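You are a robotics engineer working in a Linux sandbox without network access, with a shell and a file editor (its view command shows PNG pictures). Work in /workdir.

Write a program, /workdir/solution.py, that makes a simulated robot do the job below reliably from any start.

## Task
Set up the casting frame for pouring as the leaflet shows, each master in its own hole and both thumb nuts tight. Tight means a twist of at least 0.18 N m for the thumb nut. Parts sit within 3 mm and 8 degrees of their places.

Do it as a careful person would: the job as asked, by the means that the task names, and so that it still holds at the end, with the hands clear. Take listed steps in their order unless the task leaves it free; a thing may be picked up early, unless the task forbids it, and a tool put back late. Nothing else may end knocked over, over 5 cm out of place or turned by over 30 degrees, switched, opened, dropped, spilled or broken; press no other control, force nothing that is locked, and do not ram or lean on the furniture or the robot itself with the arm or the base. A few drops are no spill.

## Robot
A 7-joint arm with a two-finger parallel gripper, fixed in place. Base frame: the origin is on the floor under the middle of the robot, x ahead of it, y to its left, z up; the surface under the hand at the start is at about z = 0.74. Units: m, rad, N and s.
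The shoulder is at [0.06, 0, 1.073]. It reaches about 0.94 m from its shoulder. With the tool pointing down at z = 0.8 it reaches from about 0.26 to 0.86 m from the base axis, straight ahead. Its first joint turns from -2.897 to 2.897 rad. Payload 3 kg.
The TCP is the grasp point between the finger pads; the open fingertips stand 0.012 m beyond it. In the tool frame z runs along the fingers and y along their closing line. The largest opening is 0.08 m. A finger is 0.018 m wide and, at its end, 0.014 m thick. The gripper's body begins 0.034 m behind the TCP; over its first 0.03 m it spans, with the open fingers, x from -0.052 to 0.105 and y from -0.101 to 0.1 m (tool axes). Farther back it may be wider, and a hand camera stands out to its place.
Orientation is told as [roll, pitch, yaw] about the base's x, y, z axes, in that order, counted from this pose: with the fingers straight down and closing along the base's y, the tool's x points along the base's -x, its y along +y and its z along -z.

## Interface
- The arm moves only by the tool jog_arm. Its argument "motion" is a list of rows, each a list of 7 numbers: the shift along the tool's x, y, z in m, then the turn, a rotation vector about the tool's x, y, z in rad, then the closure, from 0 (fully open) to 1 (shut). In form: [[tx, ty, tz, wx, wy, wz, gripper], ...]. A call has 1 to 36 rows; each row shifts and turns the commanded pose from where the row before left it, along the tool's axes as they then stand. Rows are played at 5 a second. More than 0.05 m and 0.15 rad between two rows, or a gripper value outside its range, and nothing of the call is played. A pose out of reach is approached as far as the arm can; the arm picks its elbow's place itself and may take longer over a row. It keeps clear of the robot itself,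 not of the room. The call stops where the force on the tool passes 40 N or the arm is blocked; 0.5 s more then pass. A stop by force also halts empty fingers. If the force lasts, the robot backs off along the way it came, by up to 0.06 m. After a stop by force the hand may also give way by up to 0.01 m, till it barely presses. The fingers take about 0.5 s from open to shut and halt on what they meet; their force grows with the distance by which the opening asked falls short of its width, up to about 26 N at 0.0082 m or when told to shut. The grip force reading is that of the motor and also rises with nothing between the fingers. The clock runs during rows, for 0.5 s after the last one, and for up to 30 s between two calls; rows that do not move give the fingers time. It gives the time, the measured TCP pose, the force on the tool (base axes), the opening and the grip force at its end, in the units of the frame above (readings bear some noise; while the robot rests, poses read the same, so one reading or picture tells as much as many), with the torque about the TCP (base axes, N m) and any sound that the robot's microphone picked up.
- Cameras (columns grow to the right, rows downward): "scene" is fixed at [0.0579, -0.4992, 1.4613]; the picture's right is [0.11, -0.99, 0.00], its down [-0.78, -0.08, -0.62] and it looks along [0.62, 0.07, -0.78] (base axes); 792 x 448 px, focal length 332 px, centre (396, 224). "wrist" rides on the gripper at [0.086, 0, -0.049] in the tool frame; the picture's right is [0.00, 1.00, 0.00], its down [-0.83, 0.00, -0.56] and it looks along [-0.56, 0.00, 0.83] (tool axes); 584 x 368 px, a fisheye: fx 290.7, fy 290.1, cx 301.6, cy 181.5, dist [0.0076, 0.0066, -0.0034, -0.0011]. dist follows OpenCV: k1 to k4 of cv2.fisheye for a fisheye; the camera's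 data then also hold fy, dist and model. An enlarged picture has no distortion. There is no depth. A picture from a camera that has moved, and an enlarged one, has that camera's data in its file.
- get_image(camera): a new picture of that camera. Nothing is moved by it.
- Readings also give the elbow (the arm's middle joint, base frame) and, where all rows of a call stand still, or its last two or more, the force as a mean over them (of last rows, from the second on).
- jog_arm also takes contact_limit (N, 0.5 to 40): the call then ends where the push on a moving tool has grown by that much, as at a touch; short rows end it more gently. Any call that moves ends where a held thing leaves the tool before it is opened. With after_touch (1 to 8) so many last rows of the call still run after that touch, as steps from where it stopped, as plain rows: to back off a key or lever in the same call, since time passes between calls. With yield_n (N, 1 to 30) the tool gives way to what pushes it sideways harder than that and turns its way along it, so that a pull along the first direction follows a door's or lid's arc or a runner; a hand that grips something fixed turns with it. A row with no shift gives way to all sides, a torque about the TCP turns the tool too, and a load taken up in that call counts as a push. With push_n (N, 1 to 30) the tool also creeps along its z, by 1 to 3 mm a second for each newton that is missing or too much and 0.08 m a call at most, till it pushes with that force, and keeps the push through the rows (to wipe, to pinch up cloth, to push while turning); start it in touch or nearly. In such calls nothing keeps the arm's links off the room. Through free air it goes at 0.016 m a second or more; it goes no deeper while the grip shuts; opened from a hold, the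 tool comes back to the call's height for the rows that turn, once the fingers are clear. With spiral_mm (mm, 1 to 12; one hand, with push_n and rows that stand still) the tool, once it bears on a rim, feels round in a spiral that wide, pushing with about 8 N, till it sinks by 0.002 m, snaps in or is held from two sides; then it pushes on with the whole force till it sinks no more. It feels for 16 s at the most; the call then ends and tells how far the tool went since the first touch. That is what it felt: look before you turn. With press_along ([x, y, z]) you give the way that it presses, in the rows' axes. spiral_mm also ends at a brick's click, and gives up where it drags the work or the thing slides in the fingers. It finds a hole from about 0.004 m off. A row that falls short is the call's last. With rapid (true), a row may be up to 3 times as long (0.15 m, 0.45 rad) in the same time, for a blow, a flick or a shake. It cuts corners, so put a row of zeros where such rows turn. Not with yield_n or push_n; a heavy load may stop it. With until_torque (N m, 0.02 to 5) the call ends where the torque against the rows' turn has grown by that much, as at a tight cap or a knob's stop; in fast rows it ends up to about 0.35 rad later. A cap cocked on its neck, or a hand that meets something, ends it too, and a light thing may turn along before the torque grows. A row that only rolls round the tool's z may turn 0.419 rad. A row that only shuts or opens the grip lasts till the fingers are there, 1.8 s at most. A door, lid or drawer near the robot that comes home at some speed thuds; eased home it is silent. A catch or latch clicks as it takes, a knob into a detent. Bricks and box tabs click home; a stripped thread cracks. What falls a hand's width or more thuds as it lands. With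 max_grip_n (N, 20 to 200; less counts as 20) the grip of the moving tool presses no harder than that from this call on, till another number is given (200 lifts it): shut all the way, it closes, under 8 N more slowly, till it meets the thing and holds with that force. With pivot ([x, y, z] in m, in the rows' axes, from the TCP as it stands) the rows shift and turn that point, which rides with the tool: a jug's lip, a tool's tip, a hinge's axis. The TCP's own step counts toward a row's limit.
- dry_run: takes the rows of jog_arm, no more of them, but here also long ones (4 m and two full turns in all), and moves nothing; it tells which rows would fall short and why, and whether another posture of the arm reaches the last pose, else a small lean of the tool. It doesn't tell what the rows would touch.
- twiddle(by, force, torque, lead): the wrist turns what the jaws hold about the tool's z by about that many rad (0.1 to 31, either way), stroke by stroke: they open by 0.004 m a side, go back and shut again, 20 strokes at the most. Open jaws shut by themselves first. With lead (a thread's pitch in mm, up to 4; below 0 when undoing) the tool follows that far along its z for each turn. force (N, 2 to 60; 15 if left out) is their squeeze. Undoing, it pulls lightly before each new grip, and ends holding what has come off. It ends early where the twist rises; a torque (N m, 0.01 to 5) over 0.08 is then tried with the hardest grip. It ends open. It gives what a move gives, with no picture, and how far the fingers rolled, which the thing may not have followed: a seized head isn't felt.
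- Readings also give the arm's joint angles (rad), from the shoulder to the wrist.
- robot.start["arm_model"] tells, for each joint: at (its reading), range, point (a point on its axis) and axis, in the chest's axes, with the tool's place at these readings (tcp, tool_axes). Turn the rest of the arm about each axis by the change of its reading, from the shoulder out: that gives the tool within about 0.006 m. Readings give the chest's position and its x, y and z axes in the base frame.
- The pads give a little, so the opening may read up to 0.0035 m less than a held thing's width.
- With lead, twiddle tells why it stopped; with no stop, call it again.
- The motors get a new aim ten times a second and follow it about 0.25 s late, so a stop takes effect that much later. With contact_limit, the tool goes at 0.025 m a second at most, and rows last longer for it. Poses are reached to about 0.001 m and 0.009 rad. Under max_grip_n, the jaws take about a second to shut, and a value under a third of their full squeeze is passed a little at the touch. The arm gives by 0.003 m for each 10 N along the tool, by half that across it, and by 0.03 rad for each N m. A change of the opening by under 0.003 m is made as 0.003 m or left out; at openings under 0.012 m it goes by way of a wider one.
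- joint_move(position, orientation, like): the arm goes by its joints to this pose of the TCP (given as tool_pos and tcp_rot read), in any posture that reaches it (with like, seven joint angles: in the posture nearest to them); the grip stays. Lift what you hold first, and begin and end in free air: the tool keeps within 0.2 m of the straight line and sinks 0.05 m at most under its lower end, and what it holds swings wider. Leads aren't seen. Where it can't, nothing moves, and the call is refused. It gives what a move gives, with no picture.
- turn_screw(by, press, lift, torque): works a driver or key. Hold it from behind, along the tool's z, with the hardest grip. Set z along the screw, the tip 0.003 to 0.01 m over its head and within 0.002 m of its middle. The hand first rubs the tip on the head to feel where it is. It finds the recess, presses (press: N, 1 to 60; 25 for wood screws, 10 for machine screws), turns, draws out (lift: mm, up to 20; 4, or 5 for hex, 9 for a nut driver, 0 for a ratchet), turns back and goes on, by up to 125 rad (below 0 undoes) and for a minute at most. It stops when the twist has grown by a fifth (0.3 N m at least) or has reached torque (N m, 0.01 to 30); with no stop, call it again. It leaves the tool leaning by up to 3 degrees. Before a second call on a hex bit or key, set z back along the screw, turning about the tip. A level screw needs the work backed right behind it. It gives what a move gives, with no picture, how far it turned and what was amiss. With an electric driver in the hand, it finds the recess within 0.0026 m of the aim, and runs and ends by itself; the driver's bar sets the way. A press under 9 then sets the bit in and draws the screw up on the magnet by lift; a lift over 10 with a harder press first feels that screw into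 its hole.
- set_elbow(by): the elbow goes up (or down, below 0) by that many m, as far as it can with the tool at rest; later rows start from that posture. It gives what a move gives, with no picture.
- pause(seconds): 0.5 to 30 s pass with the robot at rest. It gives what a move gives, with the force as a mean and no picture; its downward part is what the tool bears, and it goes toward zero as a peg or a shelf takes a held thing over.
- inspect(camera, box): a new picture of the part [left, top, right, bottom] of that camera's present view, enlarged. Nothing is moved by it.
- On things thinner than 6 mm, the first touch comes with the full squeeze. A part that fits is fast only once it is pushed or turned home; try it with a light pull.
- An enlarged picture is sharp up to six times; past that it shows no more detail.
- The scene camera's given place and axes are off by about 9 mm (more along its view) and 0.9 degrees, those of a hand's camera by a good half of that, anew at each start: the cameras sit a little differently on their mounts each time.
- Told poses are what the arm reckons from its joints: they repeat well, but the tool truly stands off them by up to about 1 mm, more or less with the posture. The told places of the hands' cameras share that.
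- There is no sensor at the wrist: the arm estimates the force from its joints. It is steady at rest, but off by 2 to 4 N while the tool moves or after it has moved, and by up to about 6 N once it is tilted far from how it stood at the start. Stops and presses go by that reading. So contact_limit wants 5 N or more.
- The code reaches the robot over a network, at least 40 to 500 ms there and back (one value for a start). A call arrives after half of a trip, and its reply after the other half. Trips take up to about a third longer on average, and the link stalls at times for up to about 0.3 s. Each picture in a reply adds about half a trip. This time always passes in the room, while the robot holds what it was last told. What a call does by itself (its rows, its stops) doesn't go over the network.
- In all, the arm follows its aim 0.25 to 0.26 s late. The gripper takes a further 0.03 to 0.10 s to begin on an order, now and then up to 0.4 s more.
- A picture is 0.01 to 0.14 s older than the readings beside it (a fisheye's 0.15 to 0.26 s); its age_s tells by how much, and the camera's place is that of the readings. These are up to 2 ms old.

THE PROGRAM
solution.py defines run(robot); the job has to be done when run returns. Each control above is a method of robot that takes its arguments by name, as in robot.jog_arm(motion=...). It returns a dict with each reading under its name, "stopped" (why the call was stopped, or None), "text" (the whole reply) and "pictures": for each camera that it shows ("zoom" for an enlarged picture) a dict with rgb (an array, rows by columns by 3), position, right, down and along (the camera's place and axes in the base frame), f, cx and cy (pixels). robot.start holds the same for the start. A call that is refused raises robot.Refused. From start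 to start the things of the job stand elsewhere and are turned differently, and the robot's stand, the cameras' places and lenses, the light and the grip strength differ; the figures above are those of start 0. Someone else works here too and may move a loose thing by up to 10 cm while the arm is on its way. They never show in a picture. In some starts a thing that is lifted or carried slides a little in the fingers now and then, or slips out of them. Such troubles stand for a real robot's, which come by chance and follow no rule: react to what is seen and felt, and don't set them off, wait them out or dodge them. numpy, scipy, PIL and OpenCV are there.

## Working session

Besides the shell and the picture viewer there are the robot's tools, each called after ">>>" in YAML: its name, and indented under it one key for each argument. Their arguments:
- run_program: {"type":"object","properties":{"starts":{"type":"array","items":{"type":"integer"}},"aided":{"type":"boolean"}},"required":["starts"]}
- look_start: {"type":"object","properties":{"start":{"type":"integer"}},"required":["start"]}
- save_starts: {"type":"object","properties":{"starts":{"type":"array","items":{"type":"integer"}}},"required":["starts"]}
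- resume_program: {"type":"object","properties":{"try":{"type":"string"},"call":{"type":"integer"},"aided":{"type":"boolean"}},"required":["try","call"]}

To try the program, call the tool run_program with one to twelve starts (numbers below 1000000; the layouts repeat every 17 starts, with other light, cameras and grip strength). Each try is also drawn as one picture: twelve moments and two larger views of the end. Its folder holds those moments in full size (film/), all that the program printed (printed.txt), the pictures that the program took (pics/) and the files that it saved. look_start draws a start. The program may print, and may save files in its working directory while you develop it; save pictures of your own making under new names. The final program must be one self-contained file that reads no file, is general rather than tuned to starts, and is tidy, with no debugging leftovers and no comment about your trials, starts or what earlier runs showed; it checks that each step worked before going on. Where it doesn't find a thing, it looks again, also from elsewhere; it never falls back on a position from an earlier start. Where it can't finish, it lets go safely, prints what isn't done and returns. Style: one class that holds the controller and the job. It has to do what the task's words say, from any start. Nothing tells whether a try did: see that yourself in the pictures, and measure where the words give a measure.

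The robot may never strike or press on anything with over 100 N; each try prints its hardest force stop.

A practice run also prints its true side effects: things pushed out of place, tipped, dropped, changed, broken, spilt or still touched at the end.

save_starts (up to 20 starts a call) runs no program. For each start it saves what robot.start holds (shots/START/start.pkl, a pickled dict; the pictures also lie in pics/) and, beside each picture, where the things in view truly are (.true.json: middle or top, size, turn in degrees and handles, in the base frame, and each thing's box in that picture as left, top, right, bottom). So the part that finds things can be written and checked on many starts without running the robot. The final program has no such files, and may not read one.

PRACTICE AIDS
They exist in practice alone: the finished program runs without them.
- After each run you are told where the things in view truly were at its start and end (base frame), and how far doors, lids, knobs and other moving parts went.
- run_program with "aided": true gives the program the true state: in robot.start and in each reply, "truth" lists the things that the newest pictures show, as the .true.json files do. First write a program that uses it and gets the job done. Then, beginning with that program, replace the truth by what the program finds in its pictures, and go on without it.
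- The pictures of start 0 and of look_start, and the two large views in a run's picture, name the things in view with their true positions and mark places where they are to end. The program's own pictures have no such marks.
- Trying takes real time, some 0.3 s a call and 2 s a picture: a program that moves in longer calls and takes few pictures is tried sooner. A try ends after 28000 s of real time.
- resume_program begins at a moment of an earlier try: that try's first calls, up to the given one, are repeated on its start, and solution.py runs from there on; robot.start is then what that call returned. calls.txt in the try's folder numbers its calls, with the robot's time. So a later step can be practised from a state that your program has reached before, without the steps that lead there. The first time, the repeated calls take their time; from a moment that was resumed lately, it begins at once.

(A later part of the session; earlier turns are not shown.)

>>> run_program:
  starts: [1085,1086,1087,1088,1089,1090,1091,1092,1093,1094]

```text
start 1085: the program ran to its end; ended at 1889 s after 954 calls; force stops 0; side effects: none; picture: runs/041_start1085/film.png
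truly, at the start (base frame, m): casting plate middle [0.67, -0.035, 0.794], turned -89.0 degrees; locating cone middle [0.776, -0.112, 0.754], turned 45.0 degrees; owl master middle [0.797, -0.187, 0.77], turned -37.0 degrees; cat master middle [0.469, -0.145, 0.768], turned 74.0 degrees; rabbit master middle [0.54, -0.467, 0.767], turned -61.0 degrees; penguin master middle [0.737, -0.223, 0.767], turned 44.0 degrees; mushroom master middle [0.766, -0.281, 0.765], turned -170.0 degrees; pawn master middle [0.679, -0.456, 0.769], turned -173.0 degrees; locating cone middle [0.538, -0.147, 0.754], turned -59.0 degrees; long wall middle [0.677, 0.269, 0.782], turned -119.0 degrees; short wall middle [0.594, 0.316, 0.782], turned -119.0 degrees; long wall middle [0.719, 0.245, 0.782], turned -119.0 degrees; short wall middle [0.636, 0.292, 0.782], turned -119.0 degrees; clamp bar middle [0.766, -0.432, 0.746], turned -102.0 degrees; thumb nut middle [0.45, -0.003, 0.747], turned -59.0 degrees; thumb nut middle [0.449, -0.075, 0.747], turned -58.0 degrees
truly, at the end (base frame, m): casting plate middle [0.667, -0.032, 0.794], turned -89.0 degrees; locating cone middle [0.646, 0.022, 0.764], turned 73.0 degrees; owl master middle [0.646, -0.014, 0.779], turned -87.0 degrees; cat master middle [0.649, -0.052, 0.777], turned -86.0 degrees; rabbit master middle [0.65, -0.086, 0.776], turned -89.0 degrees; penguin master middle [0.687, 0.023, 0.777], turned -88.0 degrees; mushroom master middle [0.687, -0.014, 0.774], turned -87.0 degrees; pawn master middle [0.687, -0.049, 0.779], turned -88.0 degrees; long wall middle [0.622, -0.033, 0.785], turned -89.0 degrees; short wall middle [0.669, -0.111, 0.785], turned -179.0 degrees; long wall middle [0.712, -0.031, 0.785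], turned -89.0 degrees; short wall middle [0.666, 0.047, 0.785], turned -179.0 degrees; clamp bar middle [0.667, -0.032, 0.827], turned 91.0 degrees; thumb nut middle [0.669, -0.138, 0.84], turned -151.0 degrees; thumb nut middle [0.665, 0.074, 0.84], turned -148.0 degrees; casting frame leaflet middle [0.953, -0.103, 0.873], turned -91.0 degrees
Trying again: the thumb nut slipped out of the fingers.
The casting frame is set up.

start 1086: the program ran to its end; ended at 1749 s after 833 calls; force stops 0; side effects: none; picture: runs/041_start1086/film.png
truly, at the start (base frame, m): casting plate middle [0.625, -0.065, 0.794], turned -9.0 degrees; locating cone middle [0.408, -0.277, 0.754], turned 35.0 degrees; owl master middle [0.547, -0.483, 0.77], turned 131.0 degrees; cat master middle [0.603, -0.474, 0.768], turned -30.0 degrees; rabbit master middle [0.44, -0.18, 0.767], turned 66.0 degrees; penguin master middle [0.781, -0.238, 0.767], turned 106.0 degrees; mushroom master middle [0.794, -0.368, 0.765], turned -153.0 degrees; pawn master middle [0.509, -0.19, 0.769], turned 72.0 degrees; locating cone middle [0.435, -0.068, 0.754], turned 130.0 degrees; long wall middle [0.678, 0.195, 0.782], turned -74.0 degrees; short wall middle [0.586, 0.168, 0.782], turned -74.0 degrees; long wall middle [0.725, 0.208, 0.782], turned -74.0 degrees; short wall middle [0.632, 0.182, 0.782], turned -74.0 degrees; clamp bar middle [0.715, -0.325, 0.746], turned -90.0 degrees; thumb nut middle [0.462, 0.075, 0.747], turned -101.0 degrees; thumb nut middle [0.793, -0.005, 0.747], turned -31.0 degrees
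truly, at the end (base frame, m): casting plate middle [0.621, -0.063, 0.794], turned -9.0 degrees; locating cone middle [0.564, -0.075, 0.764], turned -14.0 degrees; owl master middle [0.6, -0.081, 0.779], turned -9.0 degrees; cat master middle [0.638, -0.085, 0.777], turned -9.0 degrees; rabbit master middle [0.671, -0.089, 0.776], turned -9.0 degrees; penguin master middle [0.571, -0.035, 0.777], turned -8.0 degrees; mushroom master middle [0.607, -0.041, 0.774], turned -10.0 degrees; pawn master middle [0.642, -0.046, 0.779], turned 81.0 degrees; locating cone middle [0.677, -0.052, 0.764], turned 110.0 degrees; long wall middle [0.614, -0.108, 0.785], turned 171.0 degrees; short wall middle [0.543, -0.051, 0.785], turned -99.0 degrees; long wall middle [0.628, -0.019, 0.785], turned 171.0 degrees; short wall middle [0.699, -0.075, 0.785], turned -99.0 degrees; clamp bar middle [0.621, -0.063, 0.827], turned -9.0 degrees; thumb nut middle [0.516, -0.047, 0.84], turned -148.0 degrees; thumb nut middle [0.726, -0.08, 0.84], turned -55.0 degrees
The casting frame is set up.

start 1087: the program ran to its end; ended at 1906 s after 874 calls; force stops 0; side effects: none; picture: runs/041_start1087/film.png
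truly, at the start (base frame, m): casting plate middle [0.464, 0.54, 0.794], turned -38.0 degrees; locating cone middle [0.493, 0.298, 0.754], turned -111.0 degrees; owl master middle [0.546, 0.14, 0.77], turned -53.0 degrees; cat master middle [0.762, 0.389, 0.768], turned 173.0 degrees; rabbit master middle [0.605, 0.406, 0.767], turned -172.0 degrees; penguin master middle [0.767, 0.502, 0.767], turned 142.0 degrees; mushroom master middle [0.702, 0.129, 0.765], turned 176.0 degrees; pawn master middle [0.54, 0.622, 0.769], turned -134.0 degrees; locating cone middle [0.387, 0.333, 0.754], turned -28.0 degrees; long wall middle [0.242, 0.717, 0.782], turned -39.0 degrees; short wall middle [0.181, 0.643, 0.782], turned -39.0 degrees; long wall middle [0.273, 0.755, 0.782], turned -39.0 degrees; short wall middle [0.212, 0.68, 0.782], turned -39.0 degrees; clamp bar middle [0.735, 0.347, 0.746], turned -45.0 degrees; thumb nut middle [0.304, 0.42, 0.747], turned 161.0 degrees; thumb nut middle [0.408, 0.226, 0.747], turned 17.0 degrees
truly, at the end (base frame, m): casting plate middle [0.461, 0.54, 0.794], turned -39.0 degrees; locating cone middle [0.406, 0.558, 0.764], turned 81.0 degrees; owl master middle [0.434, 0.535, 0.779], turned -38.0 degrees; cat master middle [0.465, 0.512, 0.777], turned -40.0 degrees; rabbit master middle [0.492, 0.492, 0.776], turned -39.0 degrees; penguin master middle [0.432, 0.59, 0.777], turned -38.0 degrees; mushroom master middle [0.46, 0.566, 0.774], turned -40.0 degrees; pawn master middle [0.488, 0.544, 0.779], turned -95.0 degrees; long wall middle [0.433, 0.505, 0.785], turned -39.0 degrees; short wall middle [0.522, 0.49, 0.785], turned -129.0 degrees; long wall middle [0.489, 0.575, 0.785], turned -39.0 degrees; short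 wall middle [0.4, 0.59, 0.785], turned -129.0 degrees; clamp bar middle [0.461, 0.54, 0.827], turned 141.0 degrees; thumb nut middle [0.379, 0.606, 0.84], turned 120.0 degrees; thumb nut middle [0.543, 0.473, 0.84], turned 23.0 degrees; casting frame leaflet middle [0.649, 0.75, 0.873], turned -37.0 degrees
The casting frame is set up.

start 1088: the program ran to its end; ended at 1595 s after 828 calls; force stops 0; side effects: none; picture: runs/041_start1088/film.png
truly, at the start (base frame, m): casting plate middle [0.638, -0.043, 0.794], turned -88.0 degrees; locating cone middle [0.802, -0.122, 0.754], turned 135.0 degrees; owl master middle [0.618, -0.555, 0.77], turned 51.0 degrees; cat master middle [0.567, -0.214, 0.768], turned -113.0 degrees; rabbit master middle [0.501, -0.138, 0.767], turned 132.0 degrees; penguin master middle [0.784, -0.413, 0.767], turned -34.0 degrees; mushroom master middle [0.739, -0.293, 0.765], turned -140.0 degrees; pawn master middle [0.707, -0.37, 0.769], turned -22.0 degrees; locating cone middle [0.665, -0.511, 0.754], turned 177.0 degrees; long wall middle [0.657, 0.231, 0.782], turned -101.0 degrees; short wall middle [0.563, 0.25, 0.782], turned -101.0 degrees; long wall middle [0.704, 0.221, 0.782], turned -101.0 degrees; short wall middle [0.61, 0.24, 0.782], turned -101.0 degrees; clamp bar middle [0.457, -0.367, 0.746], turned 107.0 degrees; thumb nut middle [0.457, 0.14, 0.747], turned 84.0 degrees; thumb nut middle [0.802, -0.057, 0.747], turned 137.0 degrees
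truly, at the end (base frame, m): casting plate middle [0.636, -0.043, 0.794], turned -87.0 degrees; owl master middle [0.615, -0.026, 0.779], turned -87.0 degrees; cat master middle [0.619, -0.064, 0.777], turned -88.0 degrees; rabbit master middle [0.621, -0.097, 0.776], turned -86.0 degrees; penguin master middle [0.654, 0.012, 0.777], turned -87.0 degrees; mushroom master middle [0.656, -0.025, 0.774], turned -88.0 degrees; pawn master middle [0.657, -0.06, 0.779], turned 48.0 degrees; locating cone middle [0.614, 0.01, 0.764], turned -170.0 degrees; long wall middle [0.592, -0.044, 0.785], turned -87.0 degrees; short wall middle [0.64, -0.121, 0.785], turned -177.0 degrees; long wall middle [0.681, -0.04, 0.785], turned -87.0 degrees; short wall middle [0.633, 0.036, 0.785], turned -177.0 degrees; clamp bar middle [0.636, -0.043, 0.827], turned -87.0 degrees; thumb nut middle [0.641, -0.149, 0.84], turned -11.0 degrees; thumb nut middle [0.631, 0.063, 0.84], turned 115.0 degrees; wall holder middle [0.634, 0.235, 0.75], turned -101.0 degrees
The casting frame is set up.

start 1089: the program ran to its end; ended at 1883 s after 830 calls; force stops 0; side effects: none; picture: runs/041_start1089/film.png
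truly, at the start (base frame, m): casting plate middle [0.633, -0.095, 0.794], turned -99.0 degrees; locating cone middle [0.805, -0.371, 0.754], turned 82.0 degrees; owl master middle [0.424, -0.35, 0.77], turned -140.0 degrees; cat master middle [0.779, -0.215, 0.768], turned -67.0 degrees; rabbit master middle [0.502, -0.34, 0.767], turned 150.0 degrees; penguin master middle [0.806, -0.48, 0.767], turned -4.0 degrees; mushroom master middle [0.672, -0.432, 0.759], turned 54.0 degrees; pawn master middle [0.76, -0.052, 0.769], turned 38.0 degrees; locating cone middle [0.517, -0.26, 0.754], turned 29.0 degrees; long wall middle [0.678, 0.182, 0.782], turned -84.0 degrees; short wall middle [0.583, 0.173, 0.782], turned -84.0 degrees; long wall middle [0.726, 0.187, 0.782], turned -84.0 degrees; short wall middle [0.631, 0.177, 0.782], turned -84.0 degrees; clamp bar middle [0.717, -0.371, 0.746], turned -94.0 degrees; thumb nut middle [0.477, -0.083, 0.747], turned 176.0 degrees; thumb nut middle [0.454, 0.018, 0.747], turned -88.0 degrees
truly, at the end (base frame, m): casting plate middle [0.63, -0.093, 0.794], turned -99.0 degrees; locating cone middle [0.619, -0.037, 0.764], turned 107.0 degrees; owl master middle [0.613, -0.072, 0.779], turned -99.0 degrees; cat master middle [0.609, -0.11, 0.777], turned -99.0 degrees; rabbit master middle [0.604, -0.144, 0.776], turned -100.0 degrees; penguin master middle [0.659, -0.043, 0.777], turned -98.0 degrees; mushroom master middle [0.653, -0.08, 0.774], turned -95.0 degrees; pawn master middle [0.647, -0.114, 0.779], turned 73.0 degrees; long wall middle [0.675, -0.1, 0.785], turned -99.0 degrees; short wall middle [0.643, -0.015, 0.785], turned 171.0 degrees; long wall middle [0.586, -0.086, 0.785], turned -99.0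 degrees; short wall middle [0.618, -0.171, 0.785], turned 171.0 degrees; clamp bar middle [0.631, -0.093, 0.827], turned 81.0 degrees; thumb nut middle [0.647, 0.011, 0.84], turned 164.0 degrees; thumb nut middle [0.614, -0.198, 0.84], turned 178.0 degrees; master holder middle [0.605, -0.355, 0.748], turned -90.0 degrees
The casting frame is set up.

start 1090: the program ran to its end; ended at 1786 s after 955 calls; force stops 0; side effects: none; picture: runs/041_start1090/film.png
truly, at the start (base frame, m): casting plate middle [0.754, -0.118, 0.794], turned 0.0 degrees; locating cone middle [0.465, -0.407, 0.754], turned -129.0 degrees; owl master middle [0.513, -0.228, 0.77], turned 154.0 degrees; cat master middle [0.583, -0.457, 0.768], turned -13.0 degrees; rabbit master middle [0.764, -0.38, 0.767], turned 102.0 degrees; penguin master middle [0.49, -0.044, 0.767], turned -159.0 degrees; mushroom master middle [0.677, -0.465, 0.765], turned -29.0 degrees; pawn master middle [0.557, -0.1, 0.769], turned 117.0 degrees; locating cone middle [0.868, -0.227, 0.754], turned -2.0 degrees; long wall middle [0.691, 0.286, 0.782], turned -85.0 degrees; short wall middle [0.595, 0.278, 0.782], turned -85.0 degrees; long wall middle [0.739, 0.29, 0.782], turned -85.0 degrees; short wall middle [0.643, 0.282, 0.782], turned -85.0 degrees; clamp bar middle [0.803, -0.419, 0.746], turned -98.0 degrees; thumb nut middle [0.767, -0.002, 0.747], turned -49.0 degrees; thumb nut middle [0.574, 0.028, 0.747], turned -119.0 degrees
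truly, at the end (base frame, m): casting plate middle [0.727, -0.114, 0.794], turned 1.0 degrees; locating cone middle [0.781, -0.094, 0.764], turned -84.0 degrees; owl master middle [0.71, -0.135, 0.779], turned 0.0 degrees; cat master middle [0.747, -0.133, 0.777], turned 2.0 degrees; rabbit master middle [0.781, -0.132, 0.776], turned 0.0 degrees; penguin master middle [0.673, -0.094, 0.777], turned 1.0 degrees; mushroom master middle [0.71, -0.094, 0.774], turned 2.0 degrees; pawn master middle [0.745, -0.094, 0.779], turned 130.0 degrees; locating cone middle [0.673, -0.135, 0.764], turned 78.0 degrees; long wall middle [0.728, -0.159, 0.785], turned -180.0 degrees; short wall middle [0.806, -0.113, 0.785], turned -89.0 degrees; long wall middle [0.727, -0.069, 0.785], turned -179.0 degrees; short wall middle [0.648, -0.115, 0.785], turned -89.0 degrees; clamp bar middle [0.728, -0.114, 0.827], turned 1.0 degrees; thumb nut middle [0.621, -0.115, 0.84], turned -4.0 degrees; thumb nut middle [0.833, -0.113, 0.84], turned -105.0 degrees
The casting frame is set up.

start 1091: the program ran to its end; ended at 2680 s after 1173 calls; force stops 1, the hardest at 40 N; side effects: none; picture: runs/041_start1091/film.png
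truly, at the start (base frame, m): casting plate middle [0.615, -0.086, 0.794], turned -95.0 degrees; locating cone middle [0.525, -0.406, 0.754], turned 168.0 degrees; owl master middle [0.368, -0.259, 0.77], turned -138.0 degrees; cat master middle [0.795, -0.327, 0.768], turned 70.0 degrees; rabbit master middle [0.785, -0.168, 0.767], turned 171.0 degrees; penguin master middle [0.494, -0.25, 0.767], turned 12.0 degrees; mushroom master middle [0.799, -0.394, 0.765], turned -170.0 degrees; pawn master middle [0.46, -0.326, 0.769], turned -146.0 degrees; locating cone middle [0.679, -0.301, 0.754], turned 116.0 degrees; long wall middle [0.659, 0.18, 0.782], turned -82.0 degrees; short wall middle [0.564, 0.167, 0.782], turned -82.0 degrees; long wall middle [0.707, 0.186, 0.782], turned -82.0 degrees; short wall middle [0.611, 0.174, 0.782], turned -82.0 degrees; clamp bar middle [0.721, -0.35, 0.746], turned -107.0 degrees; thumb nut middle [0.475, 0.122, 0.747], turned 61.0 degrees; thumb nut middle [0.764, -0.038, 0.747], turned -89.0 degrees
truly, at the end (base frame, m): casting plate middle [0.615, -0.086, 0.794], turned -95.0 degrees; locating cone middle [0.63, -0.142, 0.764], turned -144.0 degrees; owl master middle [0.368, -0.259, 0.77], turned -138.0 degrees; cat master middle [0.795, -0.327, 0.768], turned 70.0 degrees; rabbit master middle [0.785, -0.168, 0.767], turned 171.0 degrees; penguin master middle [0.494, -0.25, 0.767], turned 12.0 degrees; mushroom master middle [0.744, -0.434, 0.751], turned 136.0 degrees; pawn master middle [0.46, -0.326, 0.769], turned -146.0 degrees; locating cone middle [0.679, -0.301, 0.754], turned 116.0 degrees; long wall middle [0.659, 0.18, 0.782], turned -82.0 degrees; short wall middle [0.564, 0.167, 0.782], turned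 -82.0 degrees; long wall middle [0.707, 0.186, 0.782], turned -82.0 degrees; short wall middle [0.611, 0.174, 0.782], turned -82.0 degrees; clamp bar middle [0.722, -0.35, 0.746], turned -107.0 degrees; thumb nut middle [0.475, 0.122, 0.747], turned 61.0 degrees; thumb nut middle [0.764, -0.038, 0.747], turned -89.0 degrees
Trying again: the mushroom has been moved.
Trying again: the mushroom has been moved.
Trying again: the mushroom is not between the fingers as it should be.
Trying again: the mushroom has been moved.
Trying again: the mushroom has been moved.
Trying again: the mushroom has been moved.
Trying again: the mushroom is not between the fingers as it should be.
Trying again: the mushroom was not found.
Trying again: the mushroom was not found.
Trying again: the mushroom was not found.
Trying again: the mushroom was not found.
Trying again: the mushroom was not found.
Trying again: the mushroom was not found.
Trying again: the mushroom was not found.
Trying again: the mushroom was not found.
Trying again: the mushroom was not found.
Stopped, since the mushroom could not be put in its place. Not done: placing the mushroom, placing the penguin, placing the pawn, placing the cone, placing the rabbit, placing the owl, placing the cat, placing the long wall, placing the long wall, placing the short wall, placing the short wall, placing the clamp bar, placing the thumb nut, placing the thumb nut, tightening the nuts.

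start 1092: the program ran to its end; ended at 2178 s after 990 calls; force stops 0; side effects: none; picture: runs/041_start1092/film.png
truly, at the start (base frame, m): casting plate middle [0.703, 0.005, 0.794], turned 91.0 degrees; locating cone middle [0.513, 0.01, 0.754], turned -103.0 degrees; owl master middle [0.725, -0.317, 0.77], turned -79.0 degrees; cat master middle [0.844, -0.442, 0.768], turned -147.0 degrees; rabbit master middle [0.845, -0.093, 0.767], turned 64.0 degrees; penguin master middle [0.548, -0.329, 0.767], turned 179.0 degrees; mushroom master middle [0.841, -0.385, 0.765], turned 111.0 degrees; pawn master middle [0.566, -0.187, 0.769], turned -65.0 degrees; locating cone middle [0.715, -0.166, 0.754], turned -148.0 degrees; long wall middle [0.615, 0.26, 0.782], turned -98.0 degrees; short wall middle [0.52, 0.274, 0.782], turned -98.0 degrees; long wall middle [0.662, 0.254, 0.782], turned -98.0 degrees; short wall middle [0.567, 0.267, 0.782], turned -98.0 degrees; clamp bar middle [0.802, -0.29, 0.746], turned 67.0 degrees; thumb nut middle [0.563, -0.113, 0.747], turned 20.0 degrees; thumb nut middle [0.814, -0.031, 0.747], turned -32.0 degrees
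truly, at the end (base frame, m): casting plate middle [0.701, 0.004, 0.794], turned 91.0 degrees; locating cone middle [0.679, 0.058, 0.764], turned -10.0 degrees; owl master middle [0.722, -0.013, 0.779], turned 91.0 degrees; cat master middle [0.719, 0.025, 0.777], turned 93.0 degrees; rabbit master middle [0.717, 0.059, 0.776], turned 91.0 degrees; penguin master middle [0.681, -0.05, 0.777], turned 92.0 degrees; mushroom master middle [0.681, -0.013, 0.774], turned 91.0 degrees; pawn master middle [0.68, 0.022, 0.779], turned -8.0 degrees; long wall middle [0.746, 0.005, 0.785], turned -89.0 degrees; short wall middle [0.699, 0.083, 0.785], turned -179.0 degrees; long wall middle [0.656, 0.003, 0.785], turned -89.0 degrees; short wall middle [0.703, -0.075, 0.785], turned -179.0 degrees; clamp bar middle [0.701, 0.005, 0.827], turned 91.0 degrees; thumb nut middle [0.698, 0.11, 0.84], turned 2.0 degrees; thumb nut middle [0.703, -0.102, 0.84], turned 116.0 degrees; wall holder middle [0.591, 0.264, 0.75], turned -98.0 degrees
Trying again: the hand has no room with the cat as it is held.
Trying again: the hand met something on its way down.
The casting frame is set up.

start 1093: the program ran to its end; ended at 2072 s after 954 calls; force stops 0; side effects: none; picture: runs/041_start1093/film.png
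truly, at the start (base frame, m): casting plate middle [0.662, 0.012, 0.794], turned -90.0 degrees; locating cone middle [0.808, -0.177, 0.754], turned -7.0 degrees; owl master middle [0.711, -0.381, 0.77], turned -104.0 degrees; cat master middle [0.82, 0.038, 0.768], turned 178.0 degrees; rabbit master middle [0.754, -0.172, 0.767], turned 79.0 degrees; penguin master middle [0.521, -0.36, 0.767], turned -77.0 degrees; mushroom master middle [0.522, 0.008, 0.765], turned -35.0 degrees; pawn master middle [0.516, -0.064, 0.769], turned -99.0 degrees; locating cone middle [0.698, -0.251, 0.754], turned -103.0 degrees; long wall middle [0.659, 0.33, 0.782], turned -103.0 degrees; short wall middle [0.566, 0.351, 0.782], turned -103.0 degrees; long wall middle [0.706, 0.319, 0.782], turned -103.0 degrees; short wall middle [0.612, 0.34, 0.782], turned -103.0 degrees; clamp bar middle [0.434, -0.218, 0.746], turned 52.0 degrees; thumb nut middle [0.776, 0.149, 0.747], turned 65.0 degrees; thumb nut middle [0.552, 0.109, 0.747], turned -62.0 degrees
truly, at the end (base frame, m): casting plate middle [0.66, 0.013, 0.794], turned -90.0 degrees; owl master middle [0.638, 0.031, 0.779], turned -90.0 degrees; cat master middle [0.641, -0.007, 0.777], turned -90.0 degrees; rabbit master middle [0.642, -0.041, 0.776], turned -90.0 degrees; mushroom master middle [0.68, 0.03, 0.774], turned -90.0 degrees; pawn master middle [0.68, -0.005, 0.779], turned -57.0 degrees; locating cone middle [0.639, 0.067, 0.764], turned -58.0 degrees; long wall middle [0.615, 0.013, 0.785], turned -90.0 degrees; short wall middle [0.66, -0.066, 0.785], turned -180.0 degrees; long wall middle [0.705, 0.013, 0.785], turned -90.0 degrees; short wall middle [0.66, 0.092, 0.785], turned -180.0 degrees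; clamp bar middle [0.66, 0.013, 0.827], turned 90.0 degrees; thumb nut middle [0.66, -0.093, 0.84], turned 32.0 degrees; thumb nut middle [0.659, 0.119, 0.84], turned -106.0 degrees; casting frame leaflet middle [0.958, 0.071, 0.873], turned -88.0 degrees; wall holder middle [0.636, 0.335, 0.75], turned -103.0 degrees
Trying again: the cone has been moved.
The casting frame is set up.

start 1094: the program ran to its end; ended at 1773 s after 842 calls; force stops 0; side effects: none; picture: runs/041_start1094/film.png
truly, at the start (base frame, m): casting plate middle [0.667, -0.075, 0.794], turned -91.0 degrees; locating cone middle [0.809, -0.138, 0.754], turned -47.0 degrees; owl master middle [0.488, -0.304, 0.77], turned -96.0 degrees; cat master middle [0.617, -0.531, 0.768], turned -154.0 degrees; rabbit master middle [0.491, -0.464, 0.767], turned 81.0 degrees; penguin master middle [0.541, -0.536, 0.767], turned 146.0 degrees; mushroom master middle [0.711, -0.449, 0.765], turned -164.0 degrees; pawn master middle [0.808, -0.025, 0.769], turned -141.0 degrees; locating cone middle [0.775, -0.471, 0.754], turned 102.0 degrees; long wall middle [0.686, 0.246, 0.782], turned -67.0 degrees; short wall middle [0.597, 0.208, 0.782], turned -67.0 degrees; long wall middle [0.73, 0.265, 0.782], turned -67.0 degrees; short wall middle [0.641, 0.227, 0.782], turned -67.0 degrees; clamp bar middle [0.801, -0.391, 0.746], turned -80.0 degrees; thumb nut middle [0.549, -0.121, 0.747], turned -2.0 degrees; thumb nut middle [0.506, -0.021, 0.747], turned 4.0 degrees
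truly, at the end (base frame, m): casting plate middle [0.664, -0.074, 0.794], turned -92.0 degrees; owl master middle [0.643, -0.056, 0.779], turned -92.0 degrees; cat master middle [0.645, -0.094, 0.777], turned -92.0 degrees; rabbit master middle [0.645, -0.128, 0.776], turned -92.0 degrees; penguin master middle [0.686, -0.021, 0.777], turned -89.0 degrees; mushroom master middle [0.685, -0.058, 0.774], turned -94.0 degrees; pawn master middle [0.684, -0.093, 0.779], turned -98.0 degrees; locating cone middle [0.646, -0.02, 0.764], turned 122.0 degrees; long wall middle [0.619, -0.073, 0.785], turned -92.0 degrees; short wall middle [0.662, -0.153, 0.785], turned 178.0 degrees; long wall middle [0.709, -0.075, 0.785], turned -92.0 degrees; short wall middle [0.667, 0.005, 0.785], turned 179.0 degrees; clamp bar middle [0.664, -0.075, 0.827], turned -91.0 degrees; thumb nut middle [0.667, 0.032, 0.84], turned -45.0 degrees; thumb nut middle [0.661, -0.18, 0.84], turned -8.0 degrees; casting frame leaflet middle [0.961, -0.096, 0.873], turned -88.0 degrees
The casting frame is set up.
```

```bash
cd /workdir && cp solution.py bak/final_041.py && cmp <(cat src/*.py) solution.py && echo same; ls runs/041_start1091 runs/041_start1091/pics | head -20; ls runs/041_start1091/pics | wc -l; sed -n 80,130p runs/041_start1091/calls.txt | cut -c1-160; grep -n -i "stop\|force" runs/041_start1091/calls.txt | cut -c1-200 | head
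```

```text
same
runs/041_start1091:
calls.txt
film
film.png
pics
printed.txt
solution.py

runs/041_start1091/pics:
000_scene.json
000_scene.png
000_wrist.json
000_wrist.png
005_wrist.json
005_wrist.png
007_wrist.json
007_wrist.png
010_zoom.json
010_zoom.png
012_zoom.json
1100
80 163.8 s jog_arm
81 165.9 s jog_arm
82 166.0 s inspect
83 169.6 s jog_arm
84 169.7 s inspect
85 173.2 s jog_arm
86 173.4 s inspect
87 177.2 s jog_arm
88 177.3 s inspect
89 180.9 s jog_arm
90 181.0 s inspect
91 184.5 s jog_arm
92 184.7 s inspect
93 187.6 s jog_arm
94 191.5 s jog_arm
95 191.7 s inspect
96 193.6 s jog_arm
97 194.6 s jog_arm
98 199.0 s jog_arm
99 199.1 s inspect
100 202.4 s jog_arm
101 202.5 s inspect
102 205.8 s jog_arm
103 206.0 s inspect
104 209.5 s jog_arm
105 209.6 s get_image
106 211.7 s jog_arm
107 211.8 s get_image
108 213.9 s jog_arm
109 214.0 s get_image
110 216.1 s jog_arm
111 216.2 s get_image
112 218.3 s jog_arm
113 218.4 s get_image
114 220.7 s jog_arm
115 220.8 s get_image
116 222.9 s jog_arm
117 223.1 s get_image
118 225.2 s jog_arm
119 225.3 s get_image
120 227.4 s jog_arm
121 227.5 s get_image
122 229.6 s jog_arm
123 229.7 s get_image
124 249.2 s jog_arm
125 249.3 s inspect
126 252.7 s jog_arm
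127 252.8 s inspect
128 256.2 s jog_arm
129 256.3 s inspect
130 260.7 s jog_arm
```

View /workdir/runs/041_start1091/film.png

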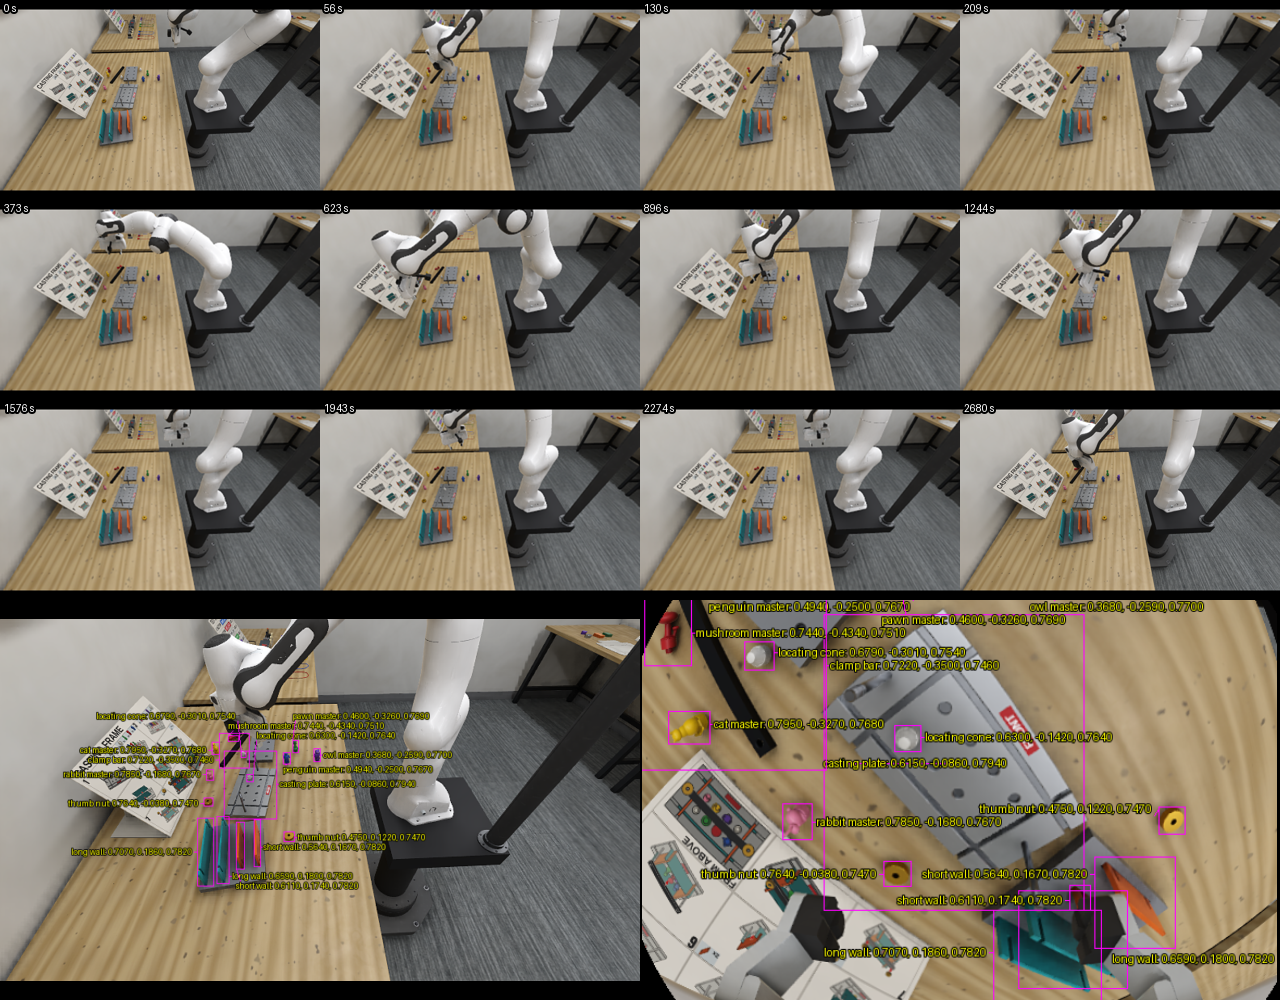

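```bash
cd /workdir && cmp solution.py bak/final_041.py && echo "identical to the tested build" && python3 -m py_compile solution.py && echo compiles && wc -l solution.py && grep -n -E "open\(|pickle|truth|imwrite|imread|np\.save|np\.load|^class |^def |^import |^from " solution.py | head -60; cat runs/041_start1091/printed.txt | tail -40
```

```text
identical to the tested build
compiles
2008 solution.py
6:from contextlib import suppress
7:from itertools import chain, islice, product
8:from types import SimpleNamespace
10:import cv2
11:import numpy as np
12:from scipy import ndimage
13:from scipy.spatial import ConvexHull, cKDTree
14:from scipy.spatial.transform import Rotation
22:def pose(at=(0, 0, 0), turn=(0, 0, 0)):
30:def upright(at, yaw):
34:def inverse(matrix):
38:def carry(matrix, points):
42:def shifted(matrix, by):
46:def about(point, turn):
51:def turn_of(matrix):
55:def yaw_of(matrix):
59:def tilt_of(matrix):
63:def wrap(angle):
67:def norm(vectors):
71:def heading(angle):
75:def polar(point):
81:def to_course(tool):
91:def from_course(course):
102:def ball(x, y, z, *radii):
110:def rod(*ends):
114:def drum(*levels, x=0):
120:def block(xs, ys, zs):
124:def pair(piece, axis=0):
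128:def skin(pieces, spacing):
140:def before_lens(piece, depths):
148:def figure(*pieces):
153:def long_wall():
159:def short_wall():
164:def fingers(opening):
171:def kind(colour, pieces, turns, family):
252:def plate_edges():
317:class Setback(Exception):
321:class Unfinished(Exception):
325:class FrameSetter:
2007:def run(robot):
Trying again: the mushroom has been moved.
Trying again: the mushroom has been moved.
Trying again: the mushroom is not between the fingers as it should be.
Trying again: the mushroom has been moved.
Trying again: the mushroom has been moved.
Trying again: the mushroom has been moved.
Trying again: the mushroom is not between the fingers as it should be.
Trying again: the mushroom was not found.
Trying again: the mushroom was not found.
Trying again: the mushroom was not found.
Trying again: the mushroom was not found.
Trying again: the mushroom was not found.
Trying again: the mushroom was not found.
Trying again: the mushroom was not found.
Trying again: the mushroom was not found.
Trying again: the mushroom was not found.
Stopped, since the mushroom could not be put in its place. Not done: placing the mushroom, placing the penguin, placing the pawn, placing the cone, placing the rabbit, placing the owl, placing the cat, placing the long wall, placing the long wall, placing the short wall, placing the short wall, placing the clamp bar, placing the thumb nut, placing the thumb nut, tightening the nuts.
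```

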